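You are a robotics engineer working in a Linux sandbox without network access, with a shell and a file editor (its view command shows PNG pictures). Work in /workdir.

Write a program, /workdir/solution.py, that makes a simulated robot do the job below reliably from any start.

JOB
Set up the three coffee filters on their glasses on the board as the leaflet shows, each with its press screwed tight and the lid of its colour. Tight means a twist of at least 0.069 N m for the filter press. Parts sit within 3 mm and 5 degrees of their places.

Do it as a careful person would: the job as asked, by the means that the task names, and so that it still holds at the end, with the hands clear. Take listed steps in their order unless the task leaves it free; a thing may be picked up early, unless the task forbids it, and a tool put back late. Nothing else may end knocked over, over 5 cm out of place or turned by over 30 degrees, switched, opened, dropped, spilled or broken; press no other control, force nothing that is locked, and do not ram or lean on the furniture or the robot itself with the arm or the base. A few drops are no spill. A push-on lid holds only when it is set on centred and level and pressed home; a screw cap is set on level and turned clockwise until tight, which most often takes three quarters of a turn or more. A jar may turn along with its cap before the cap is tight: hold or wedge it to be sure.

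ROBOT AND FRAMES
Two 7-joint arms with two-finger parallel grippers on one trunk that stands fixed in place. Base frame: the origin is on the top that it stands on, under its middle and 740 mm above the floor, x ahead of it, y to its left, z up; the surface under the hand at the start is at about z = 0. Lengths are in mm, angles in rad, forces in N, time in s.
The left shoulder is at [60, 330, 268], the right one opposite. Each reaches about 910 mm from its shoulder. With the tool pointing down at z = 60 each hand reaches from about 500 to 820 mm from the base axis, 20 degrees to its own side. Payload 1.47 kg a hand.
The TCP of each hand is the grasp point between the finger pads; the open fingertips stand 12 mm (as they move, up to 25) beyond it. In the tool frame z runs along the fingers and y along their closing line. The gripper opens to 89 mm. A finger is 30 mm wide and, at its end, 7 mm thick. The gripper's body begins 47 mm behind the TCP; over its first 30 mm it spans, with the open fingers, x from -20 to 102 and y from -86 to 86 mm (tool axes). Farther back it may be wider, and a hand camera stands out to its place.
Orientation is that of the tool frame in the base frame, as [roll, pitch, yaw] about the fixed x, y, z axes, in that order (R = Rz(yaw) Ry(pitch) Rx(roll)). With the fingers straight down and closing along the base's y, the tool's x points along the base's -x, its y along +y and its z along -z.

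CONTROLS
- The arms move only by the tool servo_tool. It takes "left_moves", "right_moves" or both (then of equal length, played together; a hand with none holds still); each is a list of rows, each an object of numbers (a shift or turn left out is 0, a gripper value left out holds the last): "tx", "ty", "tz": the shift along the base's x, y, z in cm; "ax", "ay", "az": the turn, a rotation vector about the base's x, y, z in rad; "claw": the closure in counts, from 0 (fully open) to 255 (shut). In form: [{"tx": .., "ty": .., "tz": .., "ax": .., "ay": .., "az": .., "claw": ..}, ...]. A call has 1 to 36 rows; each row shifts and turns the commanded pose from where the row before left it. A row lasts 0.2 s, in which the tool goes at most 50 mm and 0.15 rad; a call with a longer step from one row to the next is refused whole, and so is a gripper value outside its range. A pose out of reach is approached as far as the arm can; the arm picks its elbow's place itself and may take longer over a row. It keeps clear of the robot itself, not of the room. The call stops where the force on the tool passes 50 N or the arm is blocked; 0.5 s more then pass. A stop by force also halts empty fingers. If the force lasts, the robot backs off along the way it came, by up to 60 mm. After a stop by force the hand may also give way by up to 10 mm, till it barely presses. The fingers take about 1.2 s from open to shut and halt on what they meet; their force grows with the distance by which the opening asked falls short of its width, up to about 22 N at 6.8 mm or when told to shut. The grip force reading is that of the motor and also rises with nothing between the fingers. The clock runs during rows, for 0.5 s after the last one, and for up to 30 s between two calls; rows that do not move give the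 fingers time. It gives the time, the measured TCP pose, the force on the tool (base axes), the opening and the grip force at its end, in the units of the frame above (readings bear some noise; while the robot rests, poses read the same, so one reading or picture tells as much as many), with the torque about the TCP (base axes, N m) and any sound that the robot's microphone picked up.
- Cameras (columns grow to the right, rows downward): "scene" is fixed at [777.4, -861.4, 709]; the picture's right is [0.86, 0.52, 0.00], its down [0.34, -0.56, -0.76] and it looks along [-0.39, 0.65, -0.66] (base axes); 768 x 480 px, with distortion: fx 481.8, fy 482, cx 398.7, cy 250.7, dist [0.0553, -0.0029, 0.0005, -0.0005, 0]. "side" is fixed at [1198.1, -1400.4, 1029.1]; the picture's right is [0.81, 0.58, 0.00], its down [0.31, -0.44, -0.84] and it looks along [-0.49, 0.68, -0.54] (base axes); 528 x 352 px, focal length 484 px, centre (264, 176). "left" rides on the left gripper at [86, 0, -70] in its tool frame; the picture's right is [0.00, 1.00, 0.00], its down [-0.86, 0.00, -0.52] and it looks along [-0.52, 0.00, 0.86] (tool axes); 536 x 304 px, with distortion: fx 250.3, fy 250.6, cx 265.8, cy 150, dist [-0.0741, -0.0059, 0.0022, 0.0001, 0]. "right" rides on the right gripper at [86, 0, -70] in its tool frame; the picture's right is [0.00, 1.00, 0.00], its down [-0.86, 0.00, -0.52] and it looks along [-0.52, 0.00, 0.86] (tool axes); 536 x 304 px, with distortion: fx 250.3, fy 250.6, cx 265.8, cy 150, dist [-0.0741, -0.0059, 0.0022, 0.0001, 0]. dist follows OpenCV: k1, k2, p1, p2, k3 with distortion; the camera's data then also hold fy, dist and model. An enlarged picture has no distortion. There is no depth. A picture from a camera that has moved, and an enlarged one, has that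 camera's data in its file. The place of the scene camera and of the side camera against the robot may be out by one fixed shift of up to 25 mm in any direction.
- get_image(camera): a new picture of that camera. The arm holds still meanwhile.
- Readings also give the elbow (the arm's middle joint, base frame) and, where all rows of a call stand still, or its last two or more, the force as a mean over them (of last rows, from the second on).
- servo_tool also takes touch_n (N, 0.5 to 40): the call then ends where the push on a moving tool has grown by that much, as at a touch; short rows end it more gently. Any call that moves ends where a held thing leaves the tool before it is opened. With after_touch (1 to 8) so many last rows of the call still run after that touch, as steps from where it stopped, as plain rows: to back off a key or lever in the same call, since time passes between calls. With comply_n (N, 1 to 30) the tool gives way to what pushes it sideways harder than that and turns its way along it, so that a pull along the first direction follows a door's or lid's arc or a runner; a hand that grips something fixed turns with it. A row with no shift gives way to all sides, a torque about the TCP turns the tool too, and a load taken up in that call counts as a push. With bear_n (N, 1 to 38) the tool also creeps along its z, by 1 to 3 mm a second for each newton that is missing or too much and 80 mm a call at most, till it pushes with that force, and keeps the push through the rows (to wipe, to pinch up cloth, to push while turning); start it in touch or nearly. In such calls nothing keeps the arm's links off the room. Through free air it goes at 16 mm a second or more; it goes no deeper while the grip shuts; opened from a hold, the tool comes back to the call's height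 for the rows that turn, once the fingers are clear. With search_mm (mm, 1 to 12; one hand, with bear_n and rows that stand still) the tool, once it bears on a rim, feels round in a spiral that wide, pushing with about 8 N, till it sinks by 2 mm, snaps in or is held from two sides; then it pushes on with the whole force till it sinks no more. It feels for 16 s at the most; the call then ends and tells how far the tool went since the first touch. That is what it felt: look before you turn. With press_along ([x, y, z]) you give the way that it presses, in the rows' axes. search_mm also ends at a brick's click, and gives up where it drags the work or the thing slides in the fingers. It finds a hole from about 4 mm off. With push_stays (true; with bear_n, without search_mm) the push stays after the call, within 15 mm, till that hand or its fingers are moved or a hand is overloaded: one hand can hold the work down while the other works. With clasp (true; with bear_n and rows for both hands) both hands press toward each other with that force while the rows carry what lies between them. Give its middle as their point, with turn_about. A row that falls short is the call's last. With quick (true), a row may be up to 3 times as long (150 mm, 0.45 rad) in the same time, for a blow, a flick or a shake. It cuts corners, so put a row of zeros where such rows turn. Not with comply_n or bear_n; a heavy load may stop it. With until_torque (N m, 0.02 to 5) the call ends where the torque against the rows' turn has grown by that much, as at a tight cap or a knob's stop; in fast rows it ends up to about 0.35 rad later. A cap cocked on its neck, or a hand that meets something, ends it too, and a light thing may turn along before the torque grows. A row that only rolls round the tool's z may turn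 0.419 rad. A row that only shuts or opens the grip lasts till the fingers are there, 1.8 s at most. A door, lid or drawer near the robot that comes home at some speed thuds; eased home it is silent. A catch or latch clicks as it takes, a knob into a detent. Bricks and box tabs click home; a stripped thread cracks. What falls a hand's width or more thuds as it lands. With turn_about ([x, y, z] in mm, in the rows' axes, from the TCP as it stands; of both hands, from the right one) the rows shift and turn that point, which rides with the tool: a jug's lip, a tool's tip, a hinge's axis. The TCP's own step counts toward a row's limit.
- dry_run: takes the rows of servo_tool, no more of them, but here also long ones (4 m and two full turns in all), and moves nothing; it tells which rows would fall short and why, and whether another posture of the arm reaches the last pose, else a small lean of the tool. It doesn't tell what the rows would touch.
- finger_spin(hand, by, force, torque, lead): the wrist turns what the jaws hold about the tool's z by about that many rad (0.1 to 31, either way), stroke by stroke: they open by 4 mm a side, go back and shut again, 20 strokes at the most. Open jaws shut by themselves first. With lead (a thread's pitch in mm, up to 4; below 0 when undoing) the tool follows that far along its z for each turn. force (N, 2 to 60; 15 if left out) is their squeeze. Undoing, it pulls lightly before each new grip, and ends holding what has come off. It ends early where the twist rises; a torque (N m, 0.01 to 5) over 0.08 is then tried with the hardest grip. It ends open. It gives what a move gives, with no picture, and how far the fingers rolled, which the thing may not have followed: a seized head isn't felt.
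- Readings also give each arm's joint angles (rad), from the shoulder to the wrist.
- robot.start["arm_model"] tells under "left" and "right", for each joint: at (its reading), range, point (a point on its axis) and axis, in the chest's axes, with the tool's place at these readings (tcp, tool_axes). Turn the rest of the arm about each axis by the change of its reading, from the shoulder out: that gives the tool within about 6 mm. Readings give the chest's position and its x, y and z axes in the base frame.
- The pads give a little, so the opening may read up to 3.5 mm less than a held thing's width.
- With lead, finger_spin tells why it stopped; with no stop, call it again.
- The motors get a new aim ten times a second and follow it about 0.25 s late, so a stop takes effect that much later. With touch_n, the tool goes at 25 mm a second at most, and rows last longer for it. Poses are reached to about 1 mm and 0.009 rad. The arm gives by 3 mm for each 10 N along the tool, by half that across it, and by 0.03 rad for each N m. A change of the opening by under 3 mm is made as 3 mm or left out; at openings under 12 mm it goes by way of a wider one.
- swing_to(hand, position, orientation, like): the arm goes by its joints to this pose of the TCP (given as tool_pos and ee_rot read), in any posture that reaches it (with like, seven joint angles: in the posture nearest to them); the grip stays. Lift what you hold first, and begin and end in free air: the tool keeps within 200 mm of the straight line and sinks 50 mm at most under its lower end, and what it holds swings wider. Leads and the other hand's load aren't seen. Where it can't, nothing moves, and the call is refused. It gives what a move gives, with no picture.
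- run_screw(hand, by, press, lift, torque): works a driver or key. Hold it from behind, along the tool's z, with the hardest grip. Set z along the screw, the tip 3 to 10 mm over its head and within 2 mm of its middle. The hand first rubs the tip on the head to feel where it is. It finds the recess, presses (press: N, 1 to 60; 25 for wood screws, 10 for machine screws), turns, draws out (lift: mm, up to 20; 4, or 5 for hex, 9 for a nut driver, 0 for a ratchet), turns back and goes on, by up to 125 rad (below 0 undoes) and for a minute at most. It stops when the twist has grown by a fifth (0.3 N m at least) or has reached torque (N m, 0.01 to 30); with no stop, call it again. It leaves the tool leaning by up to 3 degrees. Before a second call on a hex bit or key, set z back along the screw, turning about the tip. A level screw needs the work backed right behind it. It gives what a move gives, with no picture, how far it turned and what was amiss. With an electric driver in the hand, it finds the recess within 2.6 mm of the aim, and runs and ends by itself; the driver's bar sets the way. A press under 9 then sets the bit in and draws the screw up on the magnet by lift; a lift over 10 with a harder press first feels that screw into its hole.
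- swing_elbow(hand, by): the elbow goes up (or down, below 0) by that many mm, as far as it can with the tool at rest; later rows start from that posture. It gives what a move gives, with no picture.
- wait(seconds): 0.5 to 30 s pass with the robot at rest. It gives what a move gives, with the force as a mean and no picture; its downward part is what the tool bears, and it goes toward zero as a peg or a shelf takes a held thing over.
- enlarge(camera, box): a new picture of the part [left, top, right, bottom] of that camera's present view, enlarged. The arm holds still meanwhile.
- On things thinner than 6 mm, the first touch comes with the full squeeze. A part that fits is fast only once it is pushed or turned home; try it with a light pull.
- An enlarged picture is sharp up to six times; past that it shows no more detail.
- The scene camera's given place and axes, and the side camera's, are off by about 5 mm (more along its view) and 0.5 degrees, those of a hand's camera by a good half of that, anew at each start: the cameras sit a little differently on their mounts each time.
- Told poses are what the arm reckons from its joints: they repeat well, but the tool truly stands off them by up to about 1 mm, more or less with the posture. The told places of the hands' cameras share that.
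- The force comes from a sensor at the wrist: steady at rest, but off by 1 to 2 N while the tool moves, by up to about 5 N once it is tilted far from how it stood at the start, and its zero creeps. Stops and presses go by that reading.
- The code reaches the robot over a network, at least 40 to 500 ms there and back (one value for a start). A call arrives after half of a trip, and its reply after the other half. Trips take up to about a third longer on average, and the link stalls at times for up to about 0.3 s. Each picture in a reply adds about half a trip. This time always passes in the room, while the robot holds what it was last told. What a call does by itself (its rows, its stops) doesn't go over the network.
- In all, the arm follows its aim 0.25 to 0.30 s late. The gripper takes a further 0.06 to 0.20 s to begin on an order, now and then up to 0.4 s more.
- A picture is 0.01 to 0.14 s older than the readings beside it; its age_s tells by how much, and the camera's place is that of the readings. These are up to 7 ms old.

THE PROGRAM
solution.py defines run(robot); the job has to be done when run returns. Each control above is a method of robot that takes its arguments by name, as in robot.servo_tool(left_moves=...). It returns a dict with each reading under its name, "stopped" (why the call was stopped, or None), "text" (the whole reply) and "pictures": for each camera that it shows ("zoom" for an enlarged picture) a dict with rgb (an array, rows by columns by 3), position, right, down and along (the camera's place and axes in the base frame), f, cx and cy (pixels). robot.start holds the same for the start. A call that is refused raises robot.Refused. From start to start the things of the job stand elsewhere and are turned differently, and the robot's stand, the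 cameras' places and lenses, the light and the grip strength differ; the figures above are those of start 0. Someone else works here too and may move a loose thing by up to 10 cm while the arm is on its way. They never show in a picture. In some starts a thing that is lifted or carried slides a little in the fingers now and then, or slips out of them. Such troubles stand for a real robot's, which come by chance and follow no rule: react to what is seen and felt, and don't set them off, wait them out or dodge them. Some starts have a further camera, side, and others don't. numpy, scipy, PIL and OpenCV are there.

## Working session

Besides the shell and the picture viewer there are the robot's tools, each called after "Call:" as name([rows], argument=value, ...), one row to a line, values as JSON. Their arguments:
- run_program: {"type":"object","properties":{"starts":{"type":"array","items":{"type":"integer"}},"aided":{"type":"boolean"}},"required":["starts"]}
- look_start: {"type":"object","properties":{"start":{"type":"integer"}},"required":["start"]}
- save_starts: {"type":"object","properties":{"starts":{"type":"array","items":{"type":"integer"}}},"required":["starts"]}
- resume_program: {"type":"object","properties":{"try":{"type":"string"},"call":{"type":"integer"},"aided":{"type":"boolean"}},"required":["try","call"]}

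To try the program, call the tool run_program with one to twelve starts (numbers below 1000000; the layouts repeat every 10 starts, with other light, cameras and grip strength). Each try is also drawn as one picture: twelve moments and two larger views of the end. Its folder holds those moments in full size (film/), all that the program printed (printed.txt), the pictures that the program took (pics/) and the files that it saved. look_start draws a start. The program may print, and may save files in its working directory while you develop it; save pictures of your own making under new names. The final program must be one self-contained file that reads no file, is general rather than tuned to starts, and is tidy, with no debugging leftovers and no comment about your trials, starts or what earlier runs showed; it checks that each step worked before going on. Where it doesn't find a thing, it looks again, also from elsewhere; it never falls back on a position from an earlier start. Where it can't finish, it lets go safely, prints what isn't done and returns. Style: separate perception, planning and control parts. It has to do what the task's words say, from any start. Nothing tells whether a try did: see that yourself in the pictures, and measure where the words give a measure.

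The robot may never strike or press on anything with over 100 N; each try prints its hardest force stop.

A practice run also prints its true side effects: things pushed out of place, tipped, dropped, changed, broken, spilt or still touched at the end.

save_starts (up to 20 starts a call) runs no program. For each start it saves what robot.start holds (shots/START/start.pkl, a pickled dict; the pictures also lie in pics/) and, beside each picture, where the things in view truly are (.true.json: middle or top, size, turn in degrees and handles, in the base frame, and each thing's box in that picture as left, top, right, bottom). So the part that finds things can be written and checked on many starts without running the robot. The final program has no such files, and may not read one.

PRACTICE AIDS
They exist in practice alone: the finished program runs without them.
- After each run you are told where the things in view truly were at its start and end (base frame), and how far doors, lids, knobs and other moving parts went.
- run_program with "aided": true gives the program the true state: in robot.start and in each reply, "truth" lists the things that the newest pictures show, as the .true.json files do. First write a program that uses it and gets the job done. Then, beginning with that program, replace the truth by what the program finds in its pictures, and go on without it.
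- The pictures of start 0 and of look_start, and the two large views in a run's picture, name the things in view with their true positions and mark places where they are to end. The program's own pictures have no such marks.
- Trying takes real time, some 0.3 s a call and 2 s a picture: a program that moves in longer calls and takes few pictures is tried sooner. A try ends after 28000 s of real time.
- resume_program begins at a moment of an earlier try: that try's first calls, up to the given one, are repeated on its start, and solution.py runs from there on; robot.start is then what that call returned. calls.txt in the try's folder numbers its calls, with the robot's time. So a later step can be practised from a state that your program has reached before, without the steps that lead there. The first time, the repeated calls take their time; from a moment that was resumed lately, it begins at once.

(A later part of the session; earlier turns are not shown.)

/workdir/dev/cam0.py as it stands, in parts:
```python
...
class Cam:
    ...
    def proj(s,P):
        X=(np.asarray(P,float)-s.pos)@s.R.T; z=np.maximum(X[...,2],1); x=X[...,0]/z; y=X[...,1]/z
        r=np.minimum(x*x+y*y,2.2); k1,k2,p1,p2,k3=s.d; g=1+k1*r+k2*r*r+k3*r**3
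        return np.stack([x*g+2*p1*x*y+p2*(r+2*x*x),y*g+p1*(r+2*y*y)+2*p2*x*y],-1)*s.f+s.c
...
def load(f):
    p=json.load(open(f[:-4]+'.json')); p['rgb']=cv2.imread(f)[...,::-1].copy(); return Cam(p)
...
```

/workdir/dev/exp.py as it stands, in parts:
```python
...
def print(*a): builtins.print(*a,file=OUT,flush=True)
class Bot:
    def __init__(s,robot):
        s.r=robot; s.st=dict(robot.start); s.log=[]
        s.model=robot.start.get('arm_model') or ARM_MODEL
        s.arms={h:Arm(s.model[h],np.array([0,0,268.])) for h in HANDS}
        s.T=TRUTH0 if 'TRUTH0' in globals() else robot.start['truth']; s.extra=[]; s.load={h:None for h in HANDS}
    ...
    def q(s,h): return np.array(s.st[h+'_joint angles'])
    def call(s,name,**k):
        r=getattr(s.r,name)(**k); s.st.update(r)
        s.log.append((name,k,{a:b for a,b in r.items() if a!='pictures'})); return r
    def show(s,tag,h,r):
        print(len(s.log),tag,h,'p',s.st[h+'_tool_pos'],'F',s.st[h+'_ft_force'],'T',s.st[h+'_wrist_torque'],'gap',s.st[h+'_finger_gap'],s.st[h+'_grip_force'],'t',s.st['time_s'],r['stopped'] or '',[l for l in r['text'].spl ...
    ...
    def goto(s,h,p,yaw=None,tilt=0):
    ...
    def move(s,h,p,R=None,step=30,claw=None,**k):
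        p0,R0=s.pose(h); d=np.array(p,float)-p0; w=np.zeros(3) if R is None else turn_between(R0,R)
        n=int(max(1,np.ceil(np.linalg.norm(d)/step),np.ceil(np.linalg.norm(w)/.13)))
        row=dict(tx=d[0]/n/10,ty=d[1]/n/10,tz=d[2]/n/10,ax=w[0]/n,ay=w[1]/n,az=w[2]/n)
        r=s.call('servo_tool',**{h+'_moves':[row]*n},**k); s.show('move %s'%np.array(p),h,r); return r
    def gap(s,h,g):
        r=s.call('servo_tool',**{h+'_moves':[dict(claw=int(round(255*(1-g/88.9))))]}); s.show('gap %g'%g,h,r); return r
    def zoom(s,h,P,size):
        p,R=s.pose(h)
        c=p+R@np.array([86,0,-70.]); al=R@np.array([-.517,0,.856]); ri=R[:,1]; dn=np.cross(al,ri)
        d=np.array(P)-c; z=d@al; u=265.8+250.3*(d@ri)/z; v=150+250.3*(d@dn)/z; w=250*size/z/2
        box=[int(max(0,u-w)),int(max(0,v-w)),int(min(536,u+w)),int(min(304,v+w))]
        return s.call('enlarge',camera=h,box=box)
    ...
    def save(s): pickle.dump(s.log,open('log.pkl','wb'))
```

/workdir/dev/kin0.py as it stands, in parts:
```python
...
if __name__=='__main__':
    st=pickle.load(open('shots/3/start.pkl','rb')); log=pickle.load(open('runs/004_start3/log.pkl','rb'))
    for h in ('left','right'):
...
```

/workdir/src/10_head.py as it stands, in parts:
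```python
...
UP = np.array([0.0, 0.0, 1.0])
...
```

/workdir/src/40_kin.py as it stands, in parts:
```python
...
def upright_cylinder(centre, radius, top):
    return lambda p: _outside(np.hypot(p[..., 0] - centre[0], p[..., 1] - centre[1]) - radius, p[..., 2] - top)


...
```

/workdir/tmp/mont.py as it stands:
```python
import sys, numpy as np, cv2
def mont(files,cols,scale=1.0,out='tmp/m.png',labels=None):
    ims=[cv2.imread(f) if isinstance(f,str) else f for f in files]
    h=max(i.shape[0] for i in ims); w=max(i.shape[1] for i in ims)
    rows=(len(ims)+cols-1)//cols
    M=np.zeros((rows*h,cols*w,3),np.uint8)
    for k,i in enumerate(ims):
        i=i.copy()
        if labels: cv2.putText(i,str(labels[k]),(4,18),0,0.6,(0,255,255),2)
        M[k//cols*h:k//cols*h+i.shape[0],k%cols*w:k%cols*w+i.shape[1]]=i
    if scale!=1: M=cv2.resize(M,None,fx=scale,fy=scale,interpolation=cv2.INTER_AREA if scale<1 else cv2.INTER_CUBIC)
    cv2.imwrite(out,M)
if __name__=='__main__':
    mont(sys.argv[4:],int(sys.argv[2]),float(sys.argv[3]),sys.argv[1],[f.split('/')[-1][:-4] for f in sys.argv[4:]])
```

```bash
cd /workdir; d=$(ls -d runs/* | tail -1); cat $d/out.txt | cut -c1-420 | tail -n +8;  python3 tmp/mont.py tmp/a.png 4 0.75 $(ls $d/pics/*zoom.png)
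```

```text
10 goto [560. -60. 395.] n=1 right p [560.5, -60.0, 395.4] F [-0.5, -0.2, -1.0] T [0.05, -0.06, 0.0] gap 8.9 28.2 t 17.2  []
11 goto [525.82  40.04 404.66] n=1 left p [525.7, 40.1, 404.6] F [4.2, -0.4, 0.0] T [0.05, 0.33, -0.5] gap 88.8 0.0 t 22.6  []
14 goto [523.9   45.68 358.32] n=2 left p [523.7, 45.3, 358.2] F [5.5, -1.8, 0.3] T [0.09, 0.11, -0.7] gap 88.8 0.0 t 29.3  []
18 goto [404.41 170.17 151.01] n=2 left p [403.7, 169.9, 151.2] F [2.3, 0.2, -0.4] T [-0.04, 0.28, -0.2] gap 88.8 0.0 t 35.9  []
19 goto [454.  25. 125.] n=1 right p [453.6, 25.5, 125.0] F [-0.5, 0.0, -0.9] T [0.02, -0.07, 0.01] gap 8.9 26.8 t 37.8  []
20 move [454.  25. 100.] right p [454.7, 24.1, 100.7] F [-0.4, -0.4, -0.7] T [0.07, -0.04, 0.0] gap 8.9 28.2 t 38.7  []
21 move [454.  25.  70.] right p [454.5, 25.0, 95.2] F [-0.6, -0.1, 0.5] T [-0.05, -0.07, -0.01] gap 8.9 28.0 t 40.3 stopped in row 5 (right hand): the force on the tool changed by as much as was asked; the commanded pose now lies on the row's line, as far along as the tool got ["stopped in row 5 (right hand): the force on the tool changed by as much as was asked; the commanded pose now lies on the row's line, as far
23 wait right p [454.5, 25.0, 95.2] F [-0.4, -0.3, 0.6] T [-0.03, -0.06, -0.01] gap 8.9 27.9 t 41.8  []
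24 gap 85 right p [454.6, 24.7, 95.0] F [-0.2, 0.0, 0.2] T [-0.01, -0.05, -0.01] gap 85.1 0.3 t 43.9  []
25 move [454.  25. 175.] right p [453.9, 25.3, 174.9] F [-0.4, -0.3, 0.0] T [0.04, -0.06, 0.0] gap 85.1 0.0 t 45.1  []
[{'name': 'small glass', 'centre': [485.0, -4.0, 63.0], 'size': [54.0, 54.0, 75.0], 'yaw': -172.0, 'tilt': 26, 'foot_top_z': [13.0, 113.0]}, {'name': 'small glass', 'centre': [712.0, -56.0, 38.0], 'size': [54.0, 54.0, 75.0], 'yaw': -165.0, 'tilt': 0, 'foot_top_z': [0.0, 75.0]}, {'name': 'small glass', 'centre': [857.0, -19.0, 38.0], 'size': [54.0, 54.0, 75.0], 'yaw': -166.0, 'tilt': 0, 'foot_top_z': [0.0, 75.0]}]
29 goto [ 346. -146.  150.] n=1 right p [346.5, -146.5, 150.1] F [-0.3, 0.0, 0.1] T [0.0, -0.05, 0.0] gap 85.1 0.1 t 47.7  []
30 gap 85 right p [346.6, -146.1, 150.0] F [-0.7, 0.1, 0.1] T [-0.02, -0.1, 0.0] gap 85.1 0.1 t 48.6  []
31 move [ 346. -146.  118.] right p [345.6, -146.4, 117.2] F [-0.3, 0.0, 0.0] T [-0.01, -0.05, 0.0] gap 85.1 0.0 t 49.7  []
33 move [ 346. -146.   48.] right p [346.3, -145.8, 48.6] F [-0.7, -0.1, 0.1] T [0.01, -0.1, 0.0] gap 85.1 0.1 t 51.6  []
34 gap 0 right p [346.0, -146.0, 48.9] F [-0.3, -0.2, 0.7] T [0.05, -0.07, -0.01] gap 47.7 27.2 t 53.8  []
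36 move [ 346. -146.  200.] right p [345.8, -145.3, 200.5] F [-0.4, 0.0, -0.3] T [0.0, -0.06, -0.01] gap 47.7 27.5 t 55.9  []
37 goto [560. -60. 378.] n=1 right p [560.7, -59.5, 378.1] F [-0.5, 0.3, -0.2] T [-0.04, -0.08, -0.01] gap 47.7 27.3 t 58.4  []
38 goto [525.82  40.04 394.16] n=1 left p [525.7, 39.9, 394.5] F [4.2, -0.2, 0.0] T [0.04, 0.33, -0.51] gap 88.8 0.1 t 60.0  []
41 goto [523.9   45.68 347.82] n=2 left p [523.8, 45.8, 347.2] F [5.5, -1.7, 0.5] T [0.12, 0.13, -0.71] gap 88.8 0.1 t 66.7  []
45 goto [396.01 194.73 168.72] n=2 left p [395.6, 194.2, 168.5] F [3.6, -0.3, 0.2] T [0.06, 0.36, -0.4] gap 88.8 0.0 t 72.7  []
46 goto [454.  25. 176.] n=1 right p [454.3, 25.0, 176.3] F [-0.4, 0.0, -0.7] T [-0.01, -0.07, -0.01] gap 47.7 27.2 t 74.5  []
47 move [454.  25. 151.] right p [454.4, 25.1, 151.0] F [-0.6, 0.0, 0.0] T [0.0, -0.1, 0.0] gap 47.7 27.3 t 75.4  []
48 move [454.  25. 121.] right p [454.2, 25.5, 120.3] F [-0.4, -0.2, -0.2] T [0.04, -0.07, 0.0] gap 47.7 27.4 t 79.2  []
50 wait right p [454.2, 25.5, 120.4] F [-0.3, -0.2, -0.1] T [0.03, -0.05, 0.0] gap 47.7 27.5 t 80.6  []
51 gap 85 right p [454.2, 25.5, 120.4] F [-0.5, 0.1, 0.0] T [-0.01, -0.08, 0.0] gap 84.7 0.1 t 82.1  []
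52 move [454.  25. 226.] right p [453.7, 24.1, 225.2] F [-0.6, -0.3, -0.6] T [0.01, -0.07, 0.0] gap 84.7 0.0 t 83.6  []
[{'name': 'blue filter cup', 'centre': [453.0, 26.0, 49.0], 'size': [60.0, 60.0, 54.0], 'yaw': -171.0, 'tilt': 0, 'foot_top_z': [22.0, 76.0]}]
56 goto [237. -26. 150.] n=1 right p [236.7, -25.8, 149.4] F [-0.6, 0.2, 0.5] T [-0.02, -0.08, -0.01] gap 84.7 0.0 t 86.1  []
57 gap 45 right p [237.1, -25.7, 149.4] F [-0.6, -0.2, 0.0] T [0.03, -0.1, 0.0] gap 44.8 0.1 t 87.8  []
58 move [237. -26. 132.] right p [237.4, -26.7, 132.2] F [-0.7, 0.2, 0.1] T [-0.03, -0.11, 0.0] gap 44.8 0.1 t 88.7  []
60 move [237. -26.  62.] right p [236.7, -26.1, 62.3] F [-0.8, -0.2, 0.3] T [0.04, -0.12, -0.01] gap 44.8 0.0 t 90.6  []
61 gap 0 right p [237.0, -26.0, 62.4] F [-0.7, 0.0, 0.5] T [0.01, -0.08, -0.01] gap 18.9 28.0 t 92.1  []
63 move [237. -26. 200.] right p [236.7, -25.6, 200.2] F [-0.3, 0.4, 0.1] T [-0.05, -0.05, 0.0] gap 18.9 28.1 t 94.2  []
64 goto [560. -60. 392.] n=1 right p [560.0, -60.1, 392.1] F [-0.6, -0.2, 0.2] T [0.03, -0.09, -0.01] gap 18.9 28.3 t 96.8  []
65 goto [525.82  40.04 390.16] n=1 left p [525.0, 40.8, 389.3] F [3.9, -0.6, 0.5] T [0.12, 0.34, -0.46] gap 88.8 0.0 t 99.2  []
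68 goto [523.9   45.68 343.82] n=2 left p [523.7, 45.0, 343.7] F [5.5, -1.8, 0.4] T [0.09, 0.13, -0.7] gap 88.8 0.1 t 107.1  []
72 goto [396.01 194.73 188.72] n=2 left p [396.2, 194.3, 188.6] F [3.6, -0.2, -0.2] T [0.01, 0.36, -0.41] gap 88.8 0.0 t 113.4  []
73 goto [454.  25. 210.] n=1 right p [454.1, 25.1, 210.0] F [-0.6, -0.1, 0.2] T [0.02, -0.08, 0.0] gap 18.9 27.5 t 115.2  []
74 move [454.  25. 185.] right p [453.7, 24.3, 184.2] F [-0.5, 0.2, 0.2] T [-0.02, -0.07, -0.01] gap 18.9 28.1 t 116.2  []
75 move [454.  25. 155.] right p [454.1, 24.8, 155.8] F [-0.9, -0.3, 0.0] T [0.04, -0.13, 0.0] gap 18.9 28.4 t 119.9  []
77 wait right p [454.2, 24.9, 156.1] F [-0.9, -0.2, -0.3] T [0.03, -0.13, 0.0] gap 18.9 27.8 t 121.3  []
78 gap 45 right p [454.2, 24.9, 156.0] F [-0.8, 0.1, 0.2] T [-0.02, -0.12, 0.0] gap 44.4 0.1 t 122.8  []
79 move [454.  25. 260.] right p [453.5, 24.5, 259.9] F [-0.7, 0.0, 0.2] T [0.0, -0.1, -0.01] gap 44.4 0.0 t 124.2  []
[{'name': 'filter press', 'centre': [453.0, 26.0, 69.0], 'size': [40.0, 40.0, 46.0], 'yaw': 155.0, 'tilt': 0, 'foot_top_z': [46.0, 92.0]}, {'name': 'filter press', 'centre': [245.0, 68.0, 23.0], 'size': [40.0, 40.0, 46.0], 'yaw': -163.0, 'tilt': 0, 'foot_top_z': [0.0, 46.0]}, {'name': 'filter press', 'centre': [25.0, 133.0, 23.0], 'size': [40.0, 40.0, 46.0], 'yaw': 173.0, 'tilt': 0, 'foot_top_z': [0.0, 46.0]}]
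```

View /workdir/tmp/a.png

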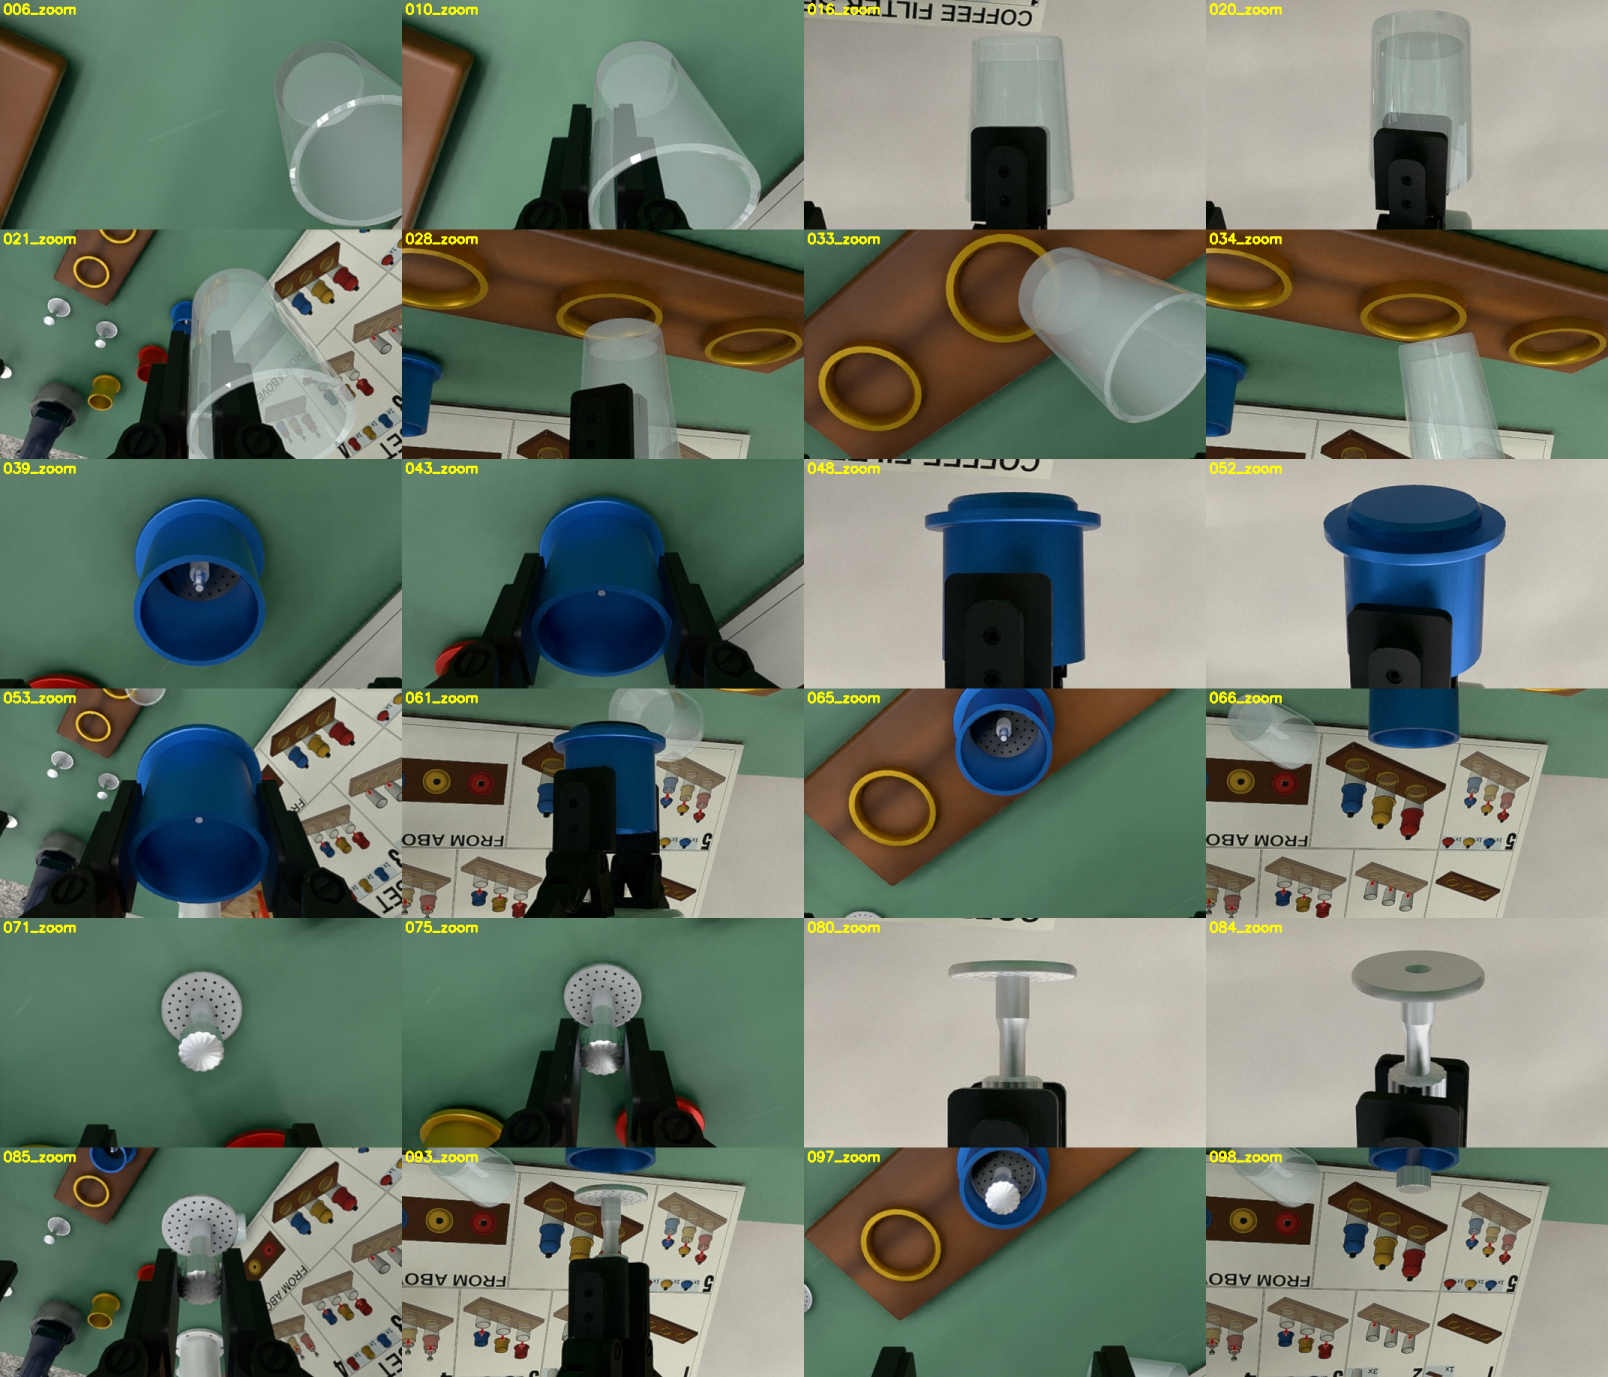

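```bash
cd /workdir; head -8 runs/008_start3/out.txt; cat runs/008_start3/printed.txt
```

```text
1 goto [ 300. -300.  420.] n=1 right p [299.9, -300.0, 419.9] F [-0.5, 0.1, 0.3] T [-0.01, -0.08, 0.0] gap 88.8 0.1 t 3.6  []
2 goto [ 606. -102.  150.] n=1 right p [606.2, -102.1, 150.1] F [-0.1, -0.1, 0.0] T [0.01, -0.02, 0.01] gap 88.8 0.0 t 5.8  []
3 gap 85 right p [605.9, -102.2, 150.5] F [-0.1, 0.3, -0.1] T [-0.04, -0.01, 0.0] gap 84.7 0.0 t 7.2  []
4 move [ 606. -102.  135.] right p [606.5, -101.8, 134.6] F [-0.3, 0.1, 0.0] T [-0.02, -0.05, 0.0] gap 84.7 0.1 t 8.1  []
6 move [ 606. -102.   65.] right p [605.5, -101.8, 65.8] F [-0.2, 0.0, 0.2] T [0.0, -0.04, 0.0] gap 84.7 0.1 t 10.8  []
7 gap 0 right p [606.7, -101.8, 67.0] F [0.0, -0.7, 2.7] T [-0.18, -0.12, 0.0] gap 8.9 27.7 t 12.9  []
9 move [ 606. -102.  200.] right p [605.4, -100.9, 198.5] F [-0.2, -0.1, -1.0] T [0.04, -0.02, 0.0] gap 8.9 28.2 t 15.7  []
10 goto [560. -60. 395.] n=1 right p [560.5, -60.0, 395.4] F [-0.5, -0.2, -1.0] T [0.05, -0.06, 0.0] gap 8.9 28.2 t 17.2  []
```

```bash
cd /workdir; cat > tmp/t.py <<'E'
import sys; sys.path[:0]=['dev','tmp']
from cam0 import *; from mont import mont
d='runs/008_start3/pics/'
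ims=[]
for n,C in (('016',[560+25*np.sin(.5),-60-25*np.cos(.5),330]),('048',[560,-60,330]),('080',[560,-60,330])):
    c=load(d+n+'_zoom.png'); C=np.array(C,float); v=C-c.pos; v[2]=0; v/=np.linalg.norm(v); s=np.cross(v,[0,0,1])
    k=7; U,Z=np.meshgrid(np.arange(-38,38,1/k),np.arange(82,-8,-1/k))
    uv=c.proj(C+U[...,None]*s+Z[...,None]*[0,0,1]).astype(np.float32)
    o=cv2.remap(c.rgb,uv[...,0],uv[...,1],cv2.INTER_CUBIC)[...,::-1].copy()
    if n=='016': o=np.clip((o-150.)*3+150,0,255).astype(np.uint8)
    for u in range(-35,36,5): cv2.line(o,((u+38)*k,610),((u+38)*k,630 if u%10 else 600),(0,0,255),1); cv2.line(o,((u+38)*k,0),((u+38)*k,20),(0,0,255),1)
    for z in range(0,81,5): cv2.line(o,(0,(82-z)*k),(25,(82-z)*k),(0,0,255),1); cv2.putText(o,str(z),(26,(82-z)*k+4),0,.4,(0,0,255))
    ims.append(o)
mont(ims,3,1,'tmp/b.png')
E
python3 tmp/t.py
```

```text
(no output)
```

View /workdir/tmp/b.png

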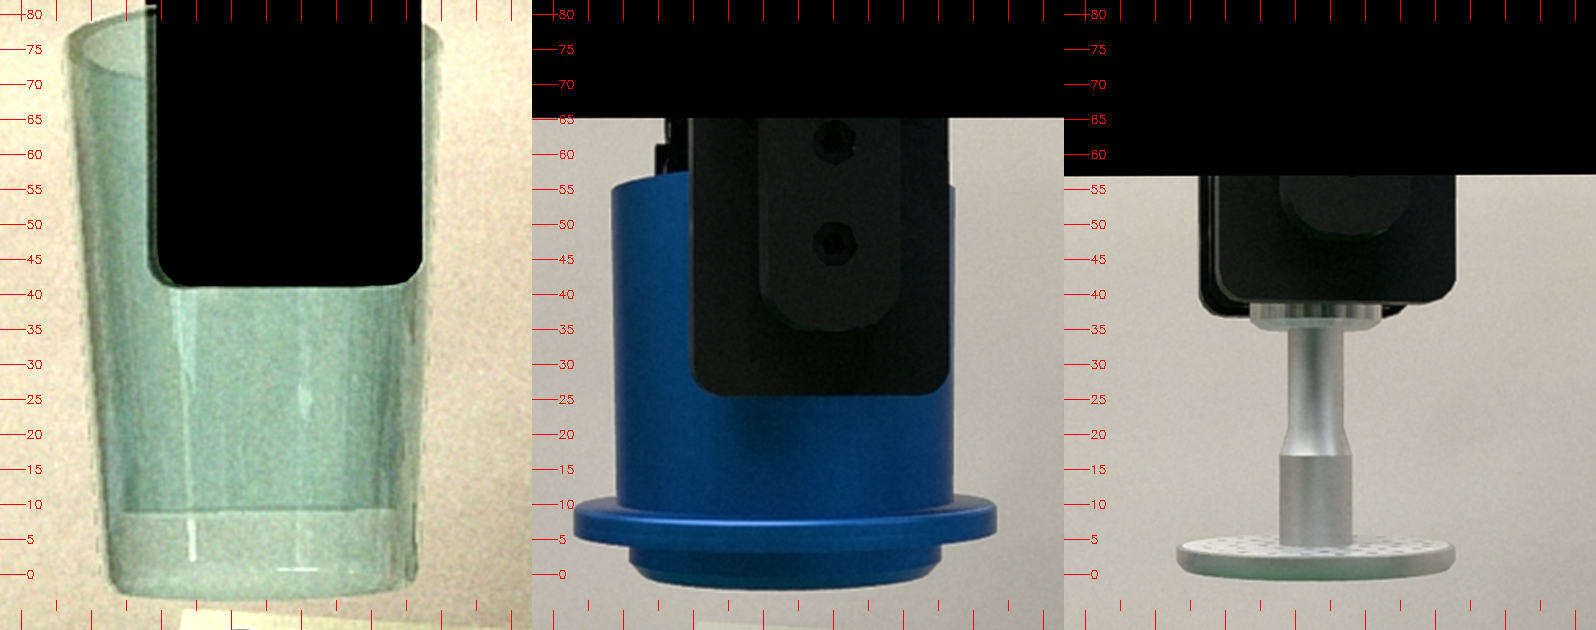

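```bash
cd /workdir; cat > dev/e4.py <<'E'
def run(robot):
    b=Bot(robot); A=np.array; h='right'
    ring=A([453.6,25.4,0.])
    def find(name,P):
        b.call('get_image',camera=h); T=[t for t in b.st['truth'] if name in t['name']]
        t=min(T,key=lambda t:np.linalg.norm(A(t['centre'])-P)); print(t); return A(t['centre'])*[1,1,0]
    try:
        b.goto('left',[330,330,420]); 
        def carry(P,zg,open_,zplace,name,hi,release=True):
            R=b.goto(h,P+UP*150); b.gap(h,open_); P=find(name,P)
            b.move(h,P+UP*(zg+70),R); b.zoom(h,P+UP*zg/2,100)
            b.move(h,P+UP*zg,R,step=15); b.gap(h,0); b.zoom(h,P+UP*zg/2,100)
            b.move(h,P+UP*200,R)
            R=b.goto(h,ring+UP*(zplace+zg+50),0.8)
            b.move(h,ring+UP*(zplace+zg+15),R)
            b.move(h,ring+UP*(zplace+zg-15),R,step=2,touch_n=3)
            b.call('wait',seconds=.5); b.show('wait',h,b.st)
            if release:
                b.gap(h,open_); b.move(h,ring+UP*(zplace+zg+90),R); b.zoom(h,ring+UP*(zplace+zg-10),90)
            find(name,ring)
            b.extra.append(upright_cylinder(ring,30,zplace+hi))
        carry(A([606,-102,0.]),65,85,22,'glass',75)
        carry(A([346,-146,0.]),48,85,91,'blue filter cup',54)
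        carry(A([237,-26,0.]),62,45,115,'press',46,False)
        b.zoom(h,ring+UP*130,90)
        def spin(**k):
            r=b.call('finger_spin',hand=h,**k); b.show('spin %s'%k,h,r); print({k:v for k,v in r.items() if not k.startswith(('left','right','chest','text','truth'))})
            b.call('get_image',camera=h); print([(t['name'],t['centre'],t['yaw'],t['foot_top_z'],t['tilt']) for t in b.st['truth'] if np.linalg.norm((A(t['centre'])-ring)[:2])<10])
        for i in range(5): spin(by=3.14,force=15,torque=0.12,lead=1.0)
    finally:
        b.save()
E
cat src/10_head.py src/40_kin.py dev/exp.py dev/e4.py > solution.py
```

```text
(no output)
```

Call:
run_program(starts=[3], aided=true)

```text
start 3: the program ran to its end; ended at 152 s after 60 calls; force stops 0; side effects: none; picture: runs/009_start3/film.png
truly, at the start (base frame, mm): serving board middle [454.0, 25.0, 14.0], turned 174.0 degrees; small glass middle [606.0, -102.0, 38.0], turned 174.0 degrees; red filter cup middle [219.0, -132.0, 27.0], turned -170.0 degrees; red filter lid middle [763.0, 179.0, 21.0], turned 153.0 degrees; small glass middle [712.0, -56.0, 38.0], turned -165.0 degrees; gold filter cup middle [97.0, -76.0, 27.0], turned -175.0 degrees; gold filter lid middle [703.0, 47.0, 21.0], turned 157.0 degrees; small glass middle [857.0, -19.0, 38.0], turned -166.0 degrees; blue filter cup middle [346.0, -146.0, 27.0], turned -180.0 degrees; blue filter lid middle [833.0, 76.0, 21.0], turned -170.0 degrees; filter press middle [237.0, -26.0, 23.0], turned 168.0 degrees; filter press middle [245.0, 68.0, 23.0], turned -163.0 degrees; filter press middle [25.0, 133.0, 23.0], turned 173.0 degrees; leaflet middle [500.0, -335.0, 133.0], turned -180.0 degrees
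truly, at the end (base frame, mm): serving board middle [454.0, 25.0, 14.0], turned 174.0 degrees; small glass middle [453.0, 26.0, 58.0], turned -172.0 degrees; red filter cup middle [219.0, -132.0, 27.0], turned -170.0 degrees; red filter lid middle [763.0, 179.0, 21.0], turned 153.0 degrees; small glass middle [712.0, -56.0, 38.0], turned -165.0 degrees; gold filter cup middle [97.0, -76.0, 27.0], turned -175.0 degrees; gold filter lid middle [703.0, 47.0, 21.0], turned 157.0 degrees; small glass middle [857.0, -19.0, 38.0], turned -166.0 degrees; blue filter cup middle [452.0, 27.0, 116.0], turned 33.0 degrees; blue filter lid middle [833.0, 76.0, 21.0], turned -170.0 degrees; filter press middle [452.0, 27.0, 137.0], turned -25.0 degrees; filter press middle [245.0, 68.0, 23.0], turned -163.0 degrees; filter press middle [25.0, 133.0, 23.0], turned 173.0 degrees; leaflet middle [500.0, -335.0, 133.0], turned -180.0 degrees
```

```bash
cd /workdir; d=$(ls -d runs/* | tail -1); cat $d/out.txt | grep -v goto | cut -c1-520 | grep -v "^[0-9]* move.*\[\]$" | sed 's/; the commanded pose.*//'
```

```text
3 gap 85 right p [606.4, -102.1, 149.8] F [-0.4, 0.2, 0.1] T [-0.03, -0.06, 0.0] gap 84.7 0.0 t 8.6  []
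{'name': 'small glass', 'centre': [606.0, -102.0, 38.0], 'size': [54.0, 54.0, 75.0], 'yaw': 174.0, 'tilt': 0, 'foot_top_z': [0.0, 75.0]}
8 gap 0 right p [605.6, -101.6, 63.9] F [-0.3, 0.0, 0.5] T [0.0, -0.04, 0.0] gap 52.5 27.4 t 13.6  []
13 move [453.6  25.4  72. ] right p [454.4, 26.2, 84.1] F [-0.4, 0.2, 0.3] T [-0.01, -0.1, 0.0] gap 52.5 27.4 t 20.9 stopped in row 11 (right hand): the force on the tool changed by as much as was asked
14 wait right p [454.3, 26.2, 84.1] F [-0.2, 0.1, 0.2] T [0.0, -0.1, 0.0] gap 52.5 27.7 t 22.1  []
15 gap 85 right p [454.4, 26.2, 84.1] F [-0.3, -0.1, 0.1] T [0.02, -0.04, 0.0] gap 85.5 0.1 t 23.6  []
{'name': 'small glass', 'centre': [454.0, 27.0, 58.0], 'size': [54.0, 54.0, 75.0], 'yaw': -164.0, 'tilt': 0, 'foot_top_z': [20.0, 95.0]}
20 gap 85 right p [345.5, -145.9, 150.0] F [-0.3, 0.1, 0.1] T [-0.02, -0.05, 0.0] gap 85.5 0.1 t 28.5  []
{'name': 'blue filter cup', 'centre': [346.0, -146.0, 27.0], 'size': [60.0, 60.0, 54.0], 'yaw': -180.0, 'tilt': 0, 'foot_top_z': [0.0, 54.0]}
25 gap 0 right p [345.8, -146.5, 47.5] F [-0.1, -0.1, 0.2] T [0.02, -0.01, 0.0] gap 47.7 27.5 t 33.9  []
30 move [453.6  25.4 124. ] right p [454.1, 25.6, 136.7] F [-0.5, 0.5, 0.6] T [0.0, -0.09, 0.0] gap 47.7 27.3 t 41.8 stopped in row 12 (right hand): the force on the tool changed by as much as was asked
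31 wait right p [454.1, 25.7, 136.7] F [-0.7, 0.3, 0.5] T [0.02, -0.09, 0.0] gap 47.7 27.2 t 43.0  []
32 gap 85 right p [454.1, 25.7, 136.7] F [-0.5, -0.2, 0.3] T [0.02, -0.07, 0.0] gap 84.7 0.1 t 44.5  []
{'name': 'blue filter cup', 'centre': [454.0, 26.0, 116.0], 'size': [60.0, 60.0, 54.0], 'yaw': -167.0, 'tilt': 0, 'foot_top_z': [89.0, 143.0]}
37 gap 45 right p [236.8, -25.8, 149.7] F [-0.9, 0.1, 0.0] T [-0.01, -0.13, 0.0] gap 44.8 0.0 t 49.8  []
{'name': 'filter press', 'centre': [237.0, -26.0, 23.0], 'size': [40.0, 40.0, 46.0], 'yaw': 168.0, 'tilt': 0, 'foot_top_z': [0.0, 46.0]}
42 gap 0 right p [237.2, -26.0, 61.9] F [-0.3, -0.2, 0.1] T [0.02, -0.05, 0.0] gap 18.9 28.1 t 54.4  []
47 move [453.6  25.4 162. ] right p [454.0, 25.9, 175.5] F [-0.5, 0.1, 0.4] T [0.01, -0.09, 0.0] gap 18.9 28.2 t 63.5 stopped in row 11 (right hand): the force on the tool changed by as much as was asked
48 wait right p [454.0, 25.9, 175.6] F [-0.4, -0.3, 0.5] T [0.05, -0.07, -0.01] gap 18.9 27.6 t 64.6  []
{'name': 'filter press', 'centre': [454.0, 26.0, 137.0], 'size': [40.0, 40.0, 46.0], 'yaw': 154.0, 'tilt': 0, 'foot_top_z': [114.0, 160.0]}
51 spin {'by': 3.14, 'force': 15, 'torque': 0.12, 'lead': 1.0} right p [453.5, 26.3, 175.5] F [-0.4, 0.2, 0.4] T [-0.04, -0.06, 0.0] gap 28.9 0.1 t 81.7  ['fingers rolled: 3.142', 'strokes: 3']
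{'stopped': None, 'time_s': 81.7, 'fingers rolled': 3.142, 'strokes': 3, 'pictures': {}}
[('serving board', [454.0, 25.0, 14.0], 174.0, [0.0, 28.0], 0), ('small glass', [454.0, 26.0, 58.0], -168.0, [20.0, 95.0], 0), ('blue filter cup', [453.0, 26.0, 116.0], 13.0, [89.0, 143.0], 0), ('filter press', [453.0, 26.0, 137.0], -26.0, [114.0, 160.0], 0)]
53 spin {'by': 3.14, 'force': 15, 'torque': 0.12, 'lead': 1.0} right p [453.6, 26.2, 175.5] F [-0.5, 0.1, 0.0] T [-0.02, -0.07, 0.0] gap 28.9 0.2 t 99.2  ['fingers rolled: 3.142', 'strokes: 3']
{'stopped': None, 'time_s': 99.2, 'fingers rolled': 3.142, 'strokes': 3, 'pictures': {}}
[('serving board', [454.0, 25.0, 14.0], 174.0, [0.0, 28.0], 0), ('small glass', [453.0, 26.0, 58.0], -169.0, [20.0, 95.0], 0), ('blue filter cup', [453.0, 26.0, 116.0], -167.0, [89.0, 143.0], 0), ('filter press', [453.0, 26.0, 137.0], 154.0, [114.0, 160.0], 0)]
55 spin {'by': 3.14, 'force': 15, 'torque': 0.12, 'lead': 1.0} right p [454.2, 27.2, 175.6] F [-0.5, 0.1, 0.1] T [-0.01, -0.08, 0.0] gap 28.9 0.1 t 116.8  ['fingers rolled: 3.142', 'strokes: 3']
{'stopped': None, 'time_s': 116.8, 'fingers rolled': 3.142, 'strokes': 3, 'pictures': {}}
[('serving board', [454.0, 25.0, 14.0], 174.0, [0.0, 28.0], 0), ('small glass', [453.0, 26.0, 58.0], -170.0, [20.0, 95.0], 0), ('blue filter cup', [453.0, 27.0, 116.0], 17.0, [89.0, 143.0], 0), ('filter press', [453.0, 27.0, 137.0], -26.0, [114.0, 160.0], 0)]
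57 spin {'by': 3.14, 'force': 15, 'torque': 0.12, 'lead': 1.0} right p [454.0, 27.5, 176.2] F [-0.5, -0.2, 0.2] T [0.04, -0.07, -0.01] gap 28.5 0.1 t 134.5  ['fingers rolled: 3.142', 'strokes: 3']
{'stopped': None, 'time_s': 134.5, 'fingers rolled': 3.142, 'strokes': 3, 'pictures': {}}
[('serving board', [454.0, 25.0, 14.0], 174.0, [0.0, 28.0], 0), ('small glass', [453.0, 26.0, 58.0], -172.0, [20.0, 95.0], 0), ('blue filter cup', [453.0, 27.0, 116.0], -161.0, [89.0, 143.0], 0), ('filter press', [453.0, 27.0, 137.0], 155.0, [114.0, 160.0], 0)]
59 spin {'by': 3.14, 'force': 15, 'torque': 0.12, 'lead': 1.0} right p [453.6, 27.8, 176.4] F [-0.7, -0.1, 0.2] T [0.02, -0.1, 0.0] gap 28.5 0.1 t 152.2  ['fingers rolled: 3.142', 'strokes: 3']
{'stopped': None, 'time_s': 152.2, 'fingers rolled': 3.142, 'strokes': 3, 'pictures': {}}
[('serving board', [454.0, 25.0, 14.0], 174.0, [0.0, 28.0], 0), ('small glass', [453.0, 26.0, 58.0], -172.0, [20.0, 95.0], 0), ('blue filter cup', [452.0, 27.0, 116.0], 33.0, [89.0, 143.0], 0), ('filter press', [452.0, 27.0, 137.0], -25.0, [114.0, 160.0], 0)]
```

```bash
cd /workdir; python3 - <<'E'
import pickle
st=pickle.load(open('shots/3/start.pkl','rb'))
import json
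open('dev/am3.py','w').write('ARM_MODEL='+repr(st['arm_model'])+'\nTRUTH0='+repr(json.load(open('shots/3/pics/000_scene.true.json'))['things'])+'\n')
E
sed -n 46,52p runs/009_start3/calls.txt
cat > dev/e5.py <<'E'
def run(robot):
    b=Bot(robot); A=np.array; h='right'
    ring=A([453.6,25.4,0.])
    def state():
        b.call('get_image',camera=h); print('      ',[(t['name'][-5:],t['centre'],t['yaw'],t['foot_top_z'][0],t['tilt']) for t in b.st['truth'] if np.linalg.norm((A(t['centre'])-ring)[:2])<10],'tool yaw %.0f'%np.degrees(b.st['right_ee_rot'][2]),b.q(h))
    try:
        state()
        for k in range(3):
            for i in range(4):
                r=b.call('servo_tool',right_moves=[dict(az=-.1)]*6,bear_n=12,until_torque=0.12); b.show('turn',h,r); state()
                if r['stopped']: break
            b.gap(h,32); 
            r=b.call('servo_tool',right_moves=[dict(az=.4)]*6); b.show('back',h,r); state()
            b.gap(h,0)
    finally:
        b.save()
E
cat src/10_head.py src/40_kin.py dev/am3.py dev/exp.py dev/e5.py > solution.py
```

```text
46 60.5 s servo_tool
47 63.5 s servo_tool
48 64.6 s wait
49 64.8 s get_image
50 65.0 s enlarge
51 81.7 s finger_spin
52 81.9 s get_image
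```

Call:
resume_program(try="009_start3", call=50, aided=true)

```text
start 3: the program ran to its end; ended at 108 s after 37 calls; force stops 0; side effects: drip press is still touched; picture: runs/010_start3/film.png
truly, at the start (base frame, mm): serving board middle [454.0, 25.0, 14.0], turned 174.0 degrees; small glass middle [606.0, -102.0, 38.0], turned 174.0 degrees; red filter cup middle [219.0, -132.0, 27.0], turned -170.0 degrees; red filter lid middle [763.0, 179.0, 21.0], turned 153.0 degrees; small glass middle [712.0, -56.0, 38.0], turned -165.0 degrees; gold filter cup middle [97.0, -76.0, 27.0], turned -175.0 degrees; gold filter lid middle [703.0, 47.0, 21.0], turned 157.0 degrees; small glass middle [857.0, -19.0, 38.0], turned -166.0 degrees; blue filter cup middle [346.0, -146.0, 27.0], turned -180.0 degrees; blue filter lid middle [833.0, 76.0, 21.0], turned -170.0 degrees; filter press middle [237.0, -26.0, 23.0], turned 168.0 degrees; filter press middle [245.0, 68.0, 23.0], turned -163.0 degrees; filter press middle [25.0, 133.0, 23.0], turned 173.0 degrees; leaflet middle [500.0, -335.0, 133.0], turned -180.0 degrees
truly, at the end (base frame, mm): serving board middle [454.0, 25.0, 14.0], turned 174.0 degrees; small glass middle [455.0, 27.0, 58.0], turned -160.0 degrees; red filter cup middle [219.0, -132.0, 27.0], turned -170.0 degrees; red filter lid middle [763.0, 179.0, 21.0], turned 153.0 degrees; small glass middle [712.0, -56.0, 38.0], turned -165.0 degrees; gold filter cup middle [97.0, -76.0, 27.0], turned -175.0 degrees; gold filter lid middle [703.0, 47.0, 21.0], turned 157.0 degrees; small glass middle [857.0, -19.0, 38.0], turned -166.0 degrees; blue filter cup middle [455.0, 27.0, 116.0], turned -163.0 degrees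; blue filter lid middle [833.0, 76.0, 21.0], turned -170.0 degrees; filter press middle [455.0, 27.0, 136.0], turned 111.0 degrees; filter press middle [245.0, 68.0, 23.0], turned -163.0 degrees; filter press middle [25.0, 133.0, 23.0], turned 173.0 degrees; leaflet middle [500.0, -335.0, 133.0], turned -180.0 degrees
```

```bash
cd /workdir; d=$(ls -d runs/* | tail -1); cat $d/out.txt | cut -c1-420 | sed 's/; the commanded pose.*//'
```

```text
       [('board', [454.0, 25.0, 14.0], 174.0, 0.0, 0), ('glass', [454.0, 27.0, 58.0], -164.0, 20.0, 0), ('r cup', [454.0, 26.0, 116.0], -167.0, 89.0, 0), ('press', [454.0, 26.0, 137.0], 154.0, 114.0, 0)] tool yaw 46 [ 0.71  0.25  0.02  1.88 -0.01  1.01 -0.06]
2 turn right p [455.4, 27.0, 175.5] F [-1.7, -0.9, 11.0] T [-0.06, -0.14, 0.01] gap 18.9 27.6 t 67.2  []
       [('board', [454.0, 25.0, 14.0], 174.0, 0.0, 0), ('glass', [454.0, 27.0, 58.0], -164.0, 20.0, 0), ('r cup', [455.0, 27.0, 116.0], -170.0, 89.0, 0), ('press', [455.0, 27.0, 137.0], 120.0, 113.0, 0)] tool yaw 12 [ 0.76  0.25 -0.03  1.89  0.01  0.99  0.53]
4 turn right p [455.6, 27.7, 175.2] F [-1.7, -1.4, 12.8] T [-0.04, -0.06, 0.01] gap 18.9 27.9 t 69.4  []
       [('board', [454.0, 25.0, 14.0], 174.0, 0.0, 0), ('glass', [454.0, 27.0, 58.0], -164.0, 20.0, 0), ('r cup', [455.0, 28.0, 116.0], -170.0, 89.0, 0), ('press', [455.0, 28.0, 136.0], 86.0, 113.0, 0)] tool yaw -23 [ 0.82  0.25 -0.09  1.89  0.02  0.99  1.11]
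6 turn right p [455.7, 27.5, 174.9] F [-1.6, -0.3, 12.1] T [0.04, -0.03, 0.01] gap 18.9 28.0 t 71.5  []
       [('board', [454.0, 25.0, 14.0], 174.0, 0.0, 0), ('glass', [454.0, 27.0, 58.0], -164.0, 20.0, 0), ('r cup', [455.0, 27.0, 116.0], -170.0, 89.0, 0), ('press', [455.0, 27.0, 136.0], 51.0, 113.0, 0)] tool yaw -57 [ 0.87  0.25 -0.15  1.89  0.04  0.99  1.71]
8 turn right p [455.9, 27.7, 174.7] F [-2.2, -0.7, 12.7] T [0.02, -0.05, 0.01] gap 18.9 27.2 t 73.8  []
       [('board', [454.0, 25.0, 14.0], 174.0, 0.0, 0), ('glass', [454.0, 27.0, 58.0], -164.0, 20.0, 0), ('r cup', [455.0, 27.0, 116.0], -170.0, 89.0, 0), ('press', [455.0, 28.0, 136.0], 17.0, 113.0, 0)] tool yaw -92 [ 0.93  0.26 -0.21  1.89  0.06  0.99  2.29]
10 gap 32 right p [455.9, 27.3, 174.7] F [-0.6, 0.1, 0.3] T [-0.02, -0.08, 0.0] gap 31.4 0.0 t 75.7  []
11 back right p [454.2, 26.4, 168.4] F [-1.2, -0.7, 4.7] T [0.0, -0.1, -0.02] gap 31.8 0.4 t 77.8  []
       [('board', [454.0, 25.0, 14.0], 174.0, 0.0, 0), ('glass', [454.0, 27.0, 58.0], -164.0, 20.0, 0), ('r cup', [454.0, 28.0, 116.0], -67.0, 89.0, 0), ('press', [454.0, 28.0, 136.0], 119.0, 113.0, 0)] tool yaw 46 [ 0.65  0.26  0.09  1.89 -0.03  0.99 -0.05]
13 gap 0 right p [454.5, 26.3, 168.6] F [-1.1, -1.4, 5.4] T [0.01, -0.1, -0.01] gap 18.9 27.5 t 79.5  []
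14 turn right p [455.0, 27.1, 168.6] F [-1.6, -0.9, 12.5] T [-0.05, -0.07, 0.01] gap 18.9 28.4 t 81.3  []
       [('board', [454.0, 25.0, 14.0], 174.0, 0.0, 0), ('glass', [454.0, 27.0, 58.0], -164.0, 20.0, 0), ('r cup', [455.0, 27.0, 116.0], -68.0, 89.0, 0), ('press', [455.0, 27.0, 136.0], 85.0, 113.0, 0)] tool yaw 12 [ 0.71  0.26  0.03  1.9  -0.01  0.98  0.53]
16 turn right p [455.1, 27.3, 168.5] F [-1.8, -0.8, 12.3] T [-0.05, -0.11, 0.01] gap 18.9 27.9 t 83.4  []
       [('board', [454.0, 25.0, 14.0], 174.0, 0.0, 0), ('glass', [454.0, 27.0, 58.0], -164.0, 20.0, 0), ('r cup', [455.0, 27.0, 116.0], -68.0, 89.0, 0), ('press', [455.0, 27.0, 136.0], 51.0, 113.0, 0)] tool yaw -22 [ 0.76  0.26 -0.03  1.9   0.01  0.98  1.11]
18 turn right p [455.2, 27.6, 168.3] F [-0.9, 0.0, 11.0] T [-0.05, -0.07, 0.01] gap 18.9 27.3 t 85.6  []
       [('board', [454.0, 25.0, 14.0], 174.0, 0.0, 0), ('glass', [454.0, 27.0, 58.0], -164.0, 20.0, 0), ('r cup', [455.0, 27.0, 116.0], -68.0, 89.0, 0), ('press', [455.0, 27.0, 136.0], 17.0, 113.0, 0)] tool yaw -57 [ 0.82  0.26 -0.09  1.89  0.03  0.98  1.71]
20 turn right p [455.9, 27.7, 167.9] F [-1.4, -0.8, 12.4] T [-0.02, -0.07, 0.01] gap 18.9 27.6 t 87.7  []
       [('board', [454.0, 25.0, 14.0], 174.0, 0.0, 0), ('glass', [454.0, 27.0, 58.0], -164.0, 20.0, 0), ('r cup', [455.0, 27.0, 116.0], -69.0, 89.0, 0), ('press', [455.0, 27.0, 136.0], -18.0, 113.0, 0)] tool yaw -91 [ 0.88  0.27 -0.15  1.89  0.05  0.98  2.29]
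22 gap 32 right p [455.5, 27.7, 168.6] F [-0.3, -0.3, 1.5] T [0.02, -0.05, 0.0] gap 32.6 0.0 t 89.4  []
23 back right p [455.0, 27.1, 168.1] F [-1.4, -1.0, 12.1] T [-0.06, -0.07, -0.06] gap 32.9 1.2 t 91.4  []
       [('board', [454.0, 25.0, 14.0], 174.0, 0.0, 0), ('glass', [455.0, 27.0, 58.0], -162.0, 20.0, 0), ('r cup', [456.0, 27.0, 116.0], 67.0, 89.0, 0), ('press', [456.0, 27.0, 136.0], 118.0, 113.0, 0)] tool yaw 46 [ 0.6   0.26  0.14  1.89 -0.04  0.99 -0.04]
25 gap 0 right p [456.0, 27.0, 167.6] F [-0.3, -1.9, 10.9] T [-0.05, -0.11, 0.0] gap 18.9 27.8 t 93.3  []
26 turn right p [456.0, 27.3, 167.5] F [-1.1, -2.4, 12.7] T [0.0, -0.04, 0.0] gap 18.9 27.7 t 95.2  []
       [('board', [454.0, 25.0, 14.0], 174.0, 0.0, 0), ('glass', [455.0, 27.0, 58.0], -162.0, 20.0, 0), ('r cup', [456.0, 27.0, 116.0], 66.0, 89.0, 0), ('press', [456.0, 27.0, 136.0], 83.0, 113.0, 0)] tool yaw 12 [ 0.66  0.26  0.08  1.89 -0.03  0.98  0.55]
28 turn right p [455.7, 27.4, 167.4] F [0.0, -1.5, 12.3] T [-0.07, -0.09, 0.0] gap 18.9 28.1 t 97.3  []
       [('board', [454.0, 25.0, 14.0], 174.0, 0.0, 0), ('glass', [455.0, 27.0, 58.0], -162.0, 20.0, 0), ('r cup', [456.0, 27.0, 116.0], 66.0, 89.0, 0), ('press', [456.0, 27.0, 136.0], 49.0, 113.0, 0)] tool yaw -23 [ 0.72  0.26  0.01  1.9  -0.01  0.97  1.14]
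30 turn right p [455.7, 27.3, 167.3] F [-0.6, -0.1, 12.2] T [-0.06, -0.1, 0.0] gap 18.9 28.4 t 99.5  []
       [('board', [454.0, 25.0, 14.0], 174.0, 0.0, 0), ('glass', [455.0, 27.0, 58.0], -162.0, 20.0, 0), ('r cup', [456.0, 27.0, 116.0], 65.0, 89.0, 0), ('press', [456.0, 27.0, 136.0], 14.0, 113.0, 0)] tool yaw -57 [ 0.78  0.26 -0.05  1.9   0.01  0.97  1.72]
32 turn right p [455.7, 27.4, 167.2] F [-0.1, -0.5, 12.0] T [-0.07, -0.07, 0.0] gap 18.9 28.0 t 101.6  []
       [('board', [454.0, 25.0, 14.0], 174.0, 0.0, 0), ('glass', [455.0, 27.0, 58.0], -163.0, 20.0, 0), ('r cup', [455.0, 27.0, 116.0], 65.0, 89.0, 0), ('press', [455.0, 27.0, 136.0], -21.0, 113.0, 0)] tool yaw -92 [ 0.84  0.26 -0.11  1.9   0.03  0.97  2.31]
34 gap 32 right p [455.8, 27.2, 168.6] F [-0.2, 0.1, 2.7] T [-0.03, -0.1, 0.0] gap 31.8 0.0 t 103.5  []
35 back right p [455.1, 27.4, 167.6] F [-1.0, -0.9, 12.6] T [-0.12, 0.04, -0.02] gap 32.9 1.0 t 106.0  []
       [('board', [454.0, 25.0, 14.0], 174.0, 0.0, 0), ('glass', [455.0, 27.0, 58.0], -160.0, 20.0, 0), ('r cup', [456.0, 28.0, 116.0], -162.0, 89.0, 0), ('press', [456.0, 28.0, 136.0], 112.0, 113.0, 0)] tool yaw 46 [ 0.57  0.27  0.18  1.89 -0.05  0.99 -0.03]
37 gap 0 right p [455.8, 27.2, 167.9] F [-0.2, -1.3, 12.4] T [-0.11, -0.06, -0.01] gap 18.9 27.8 t 108.0  []
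```

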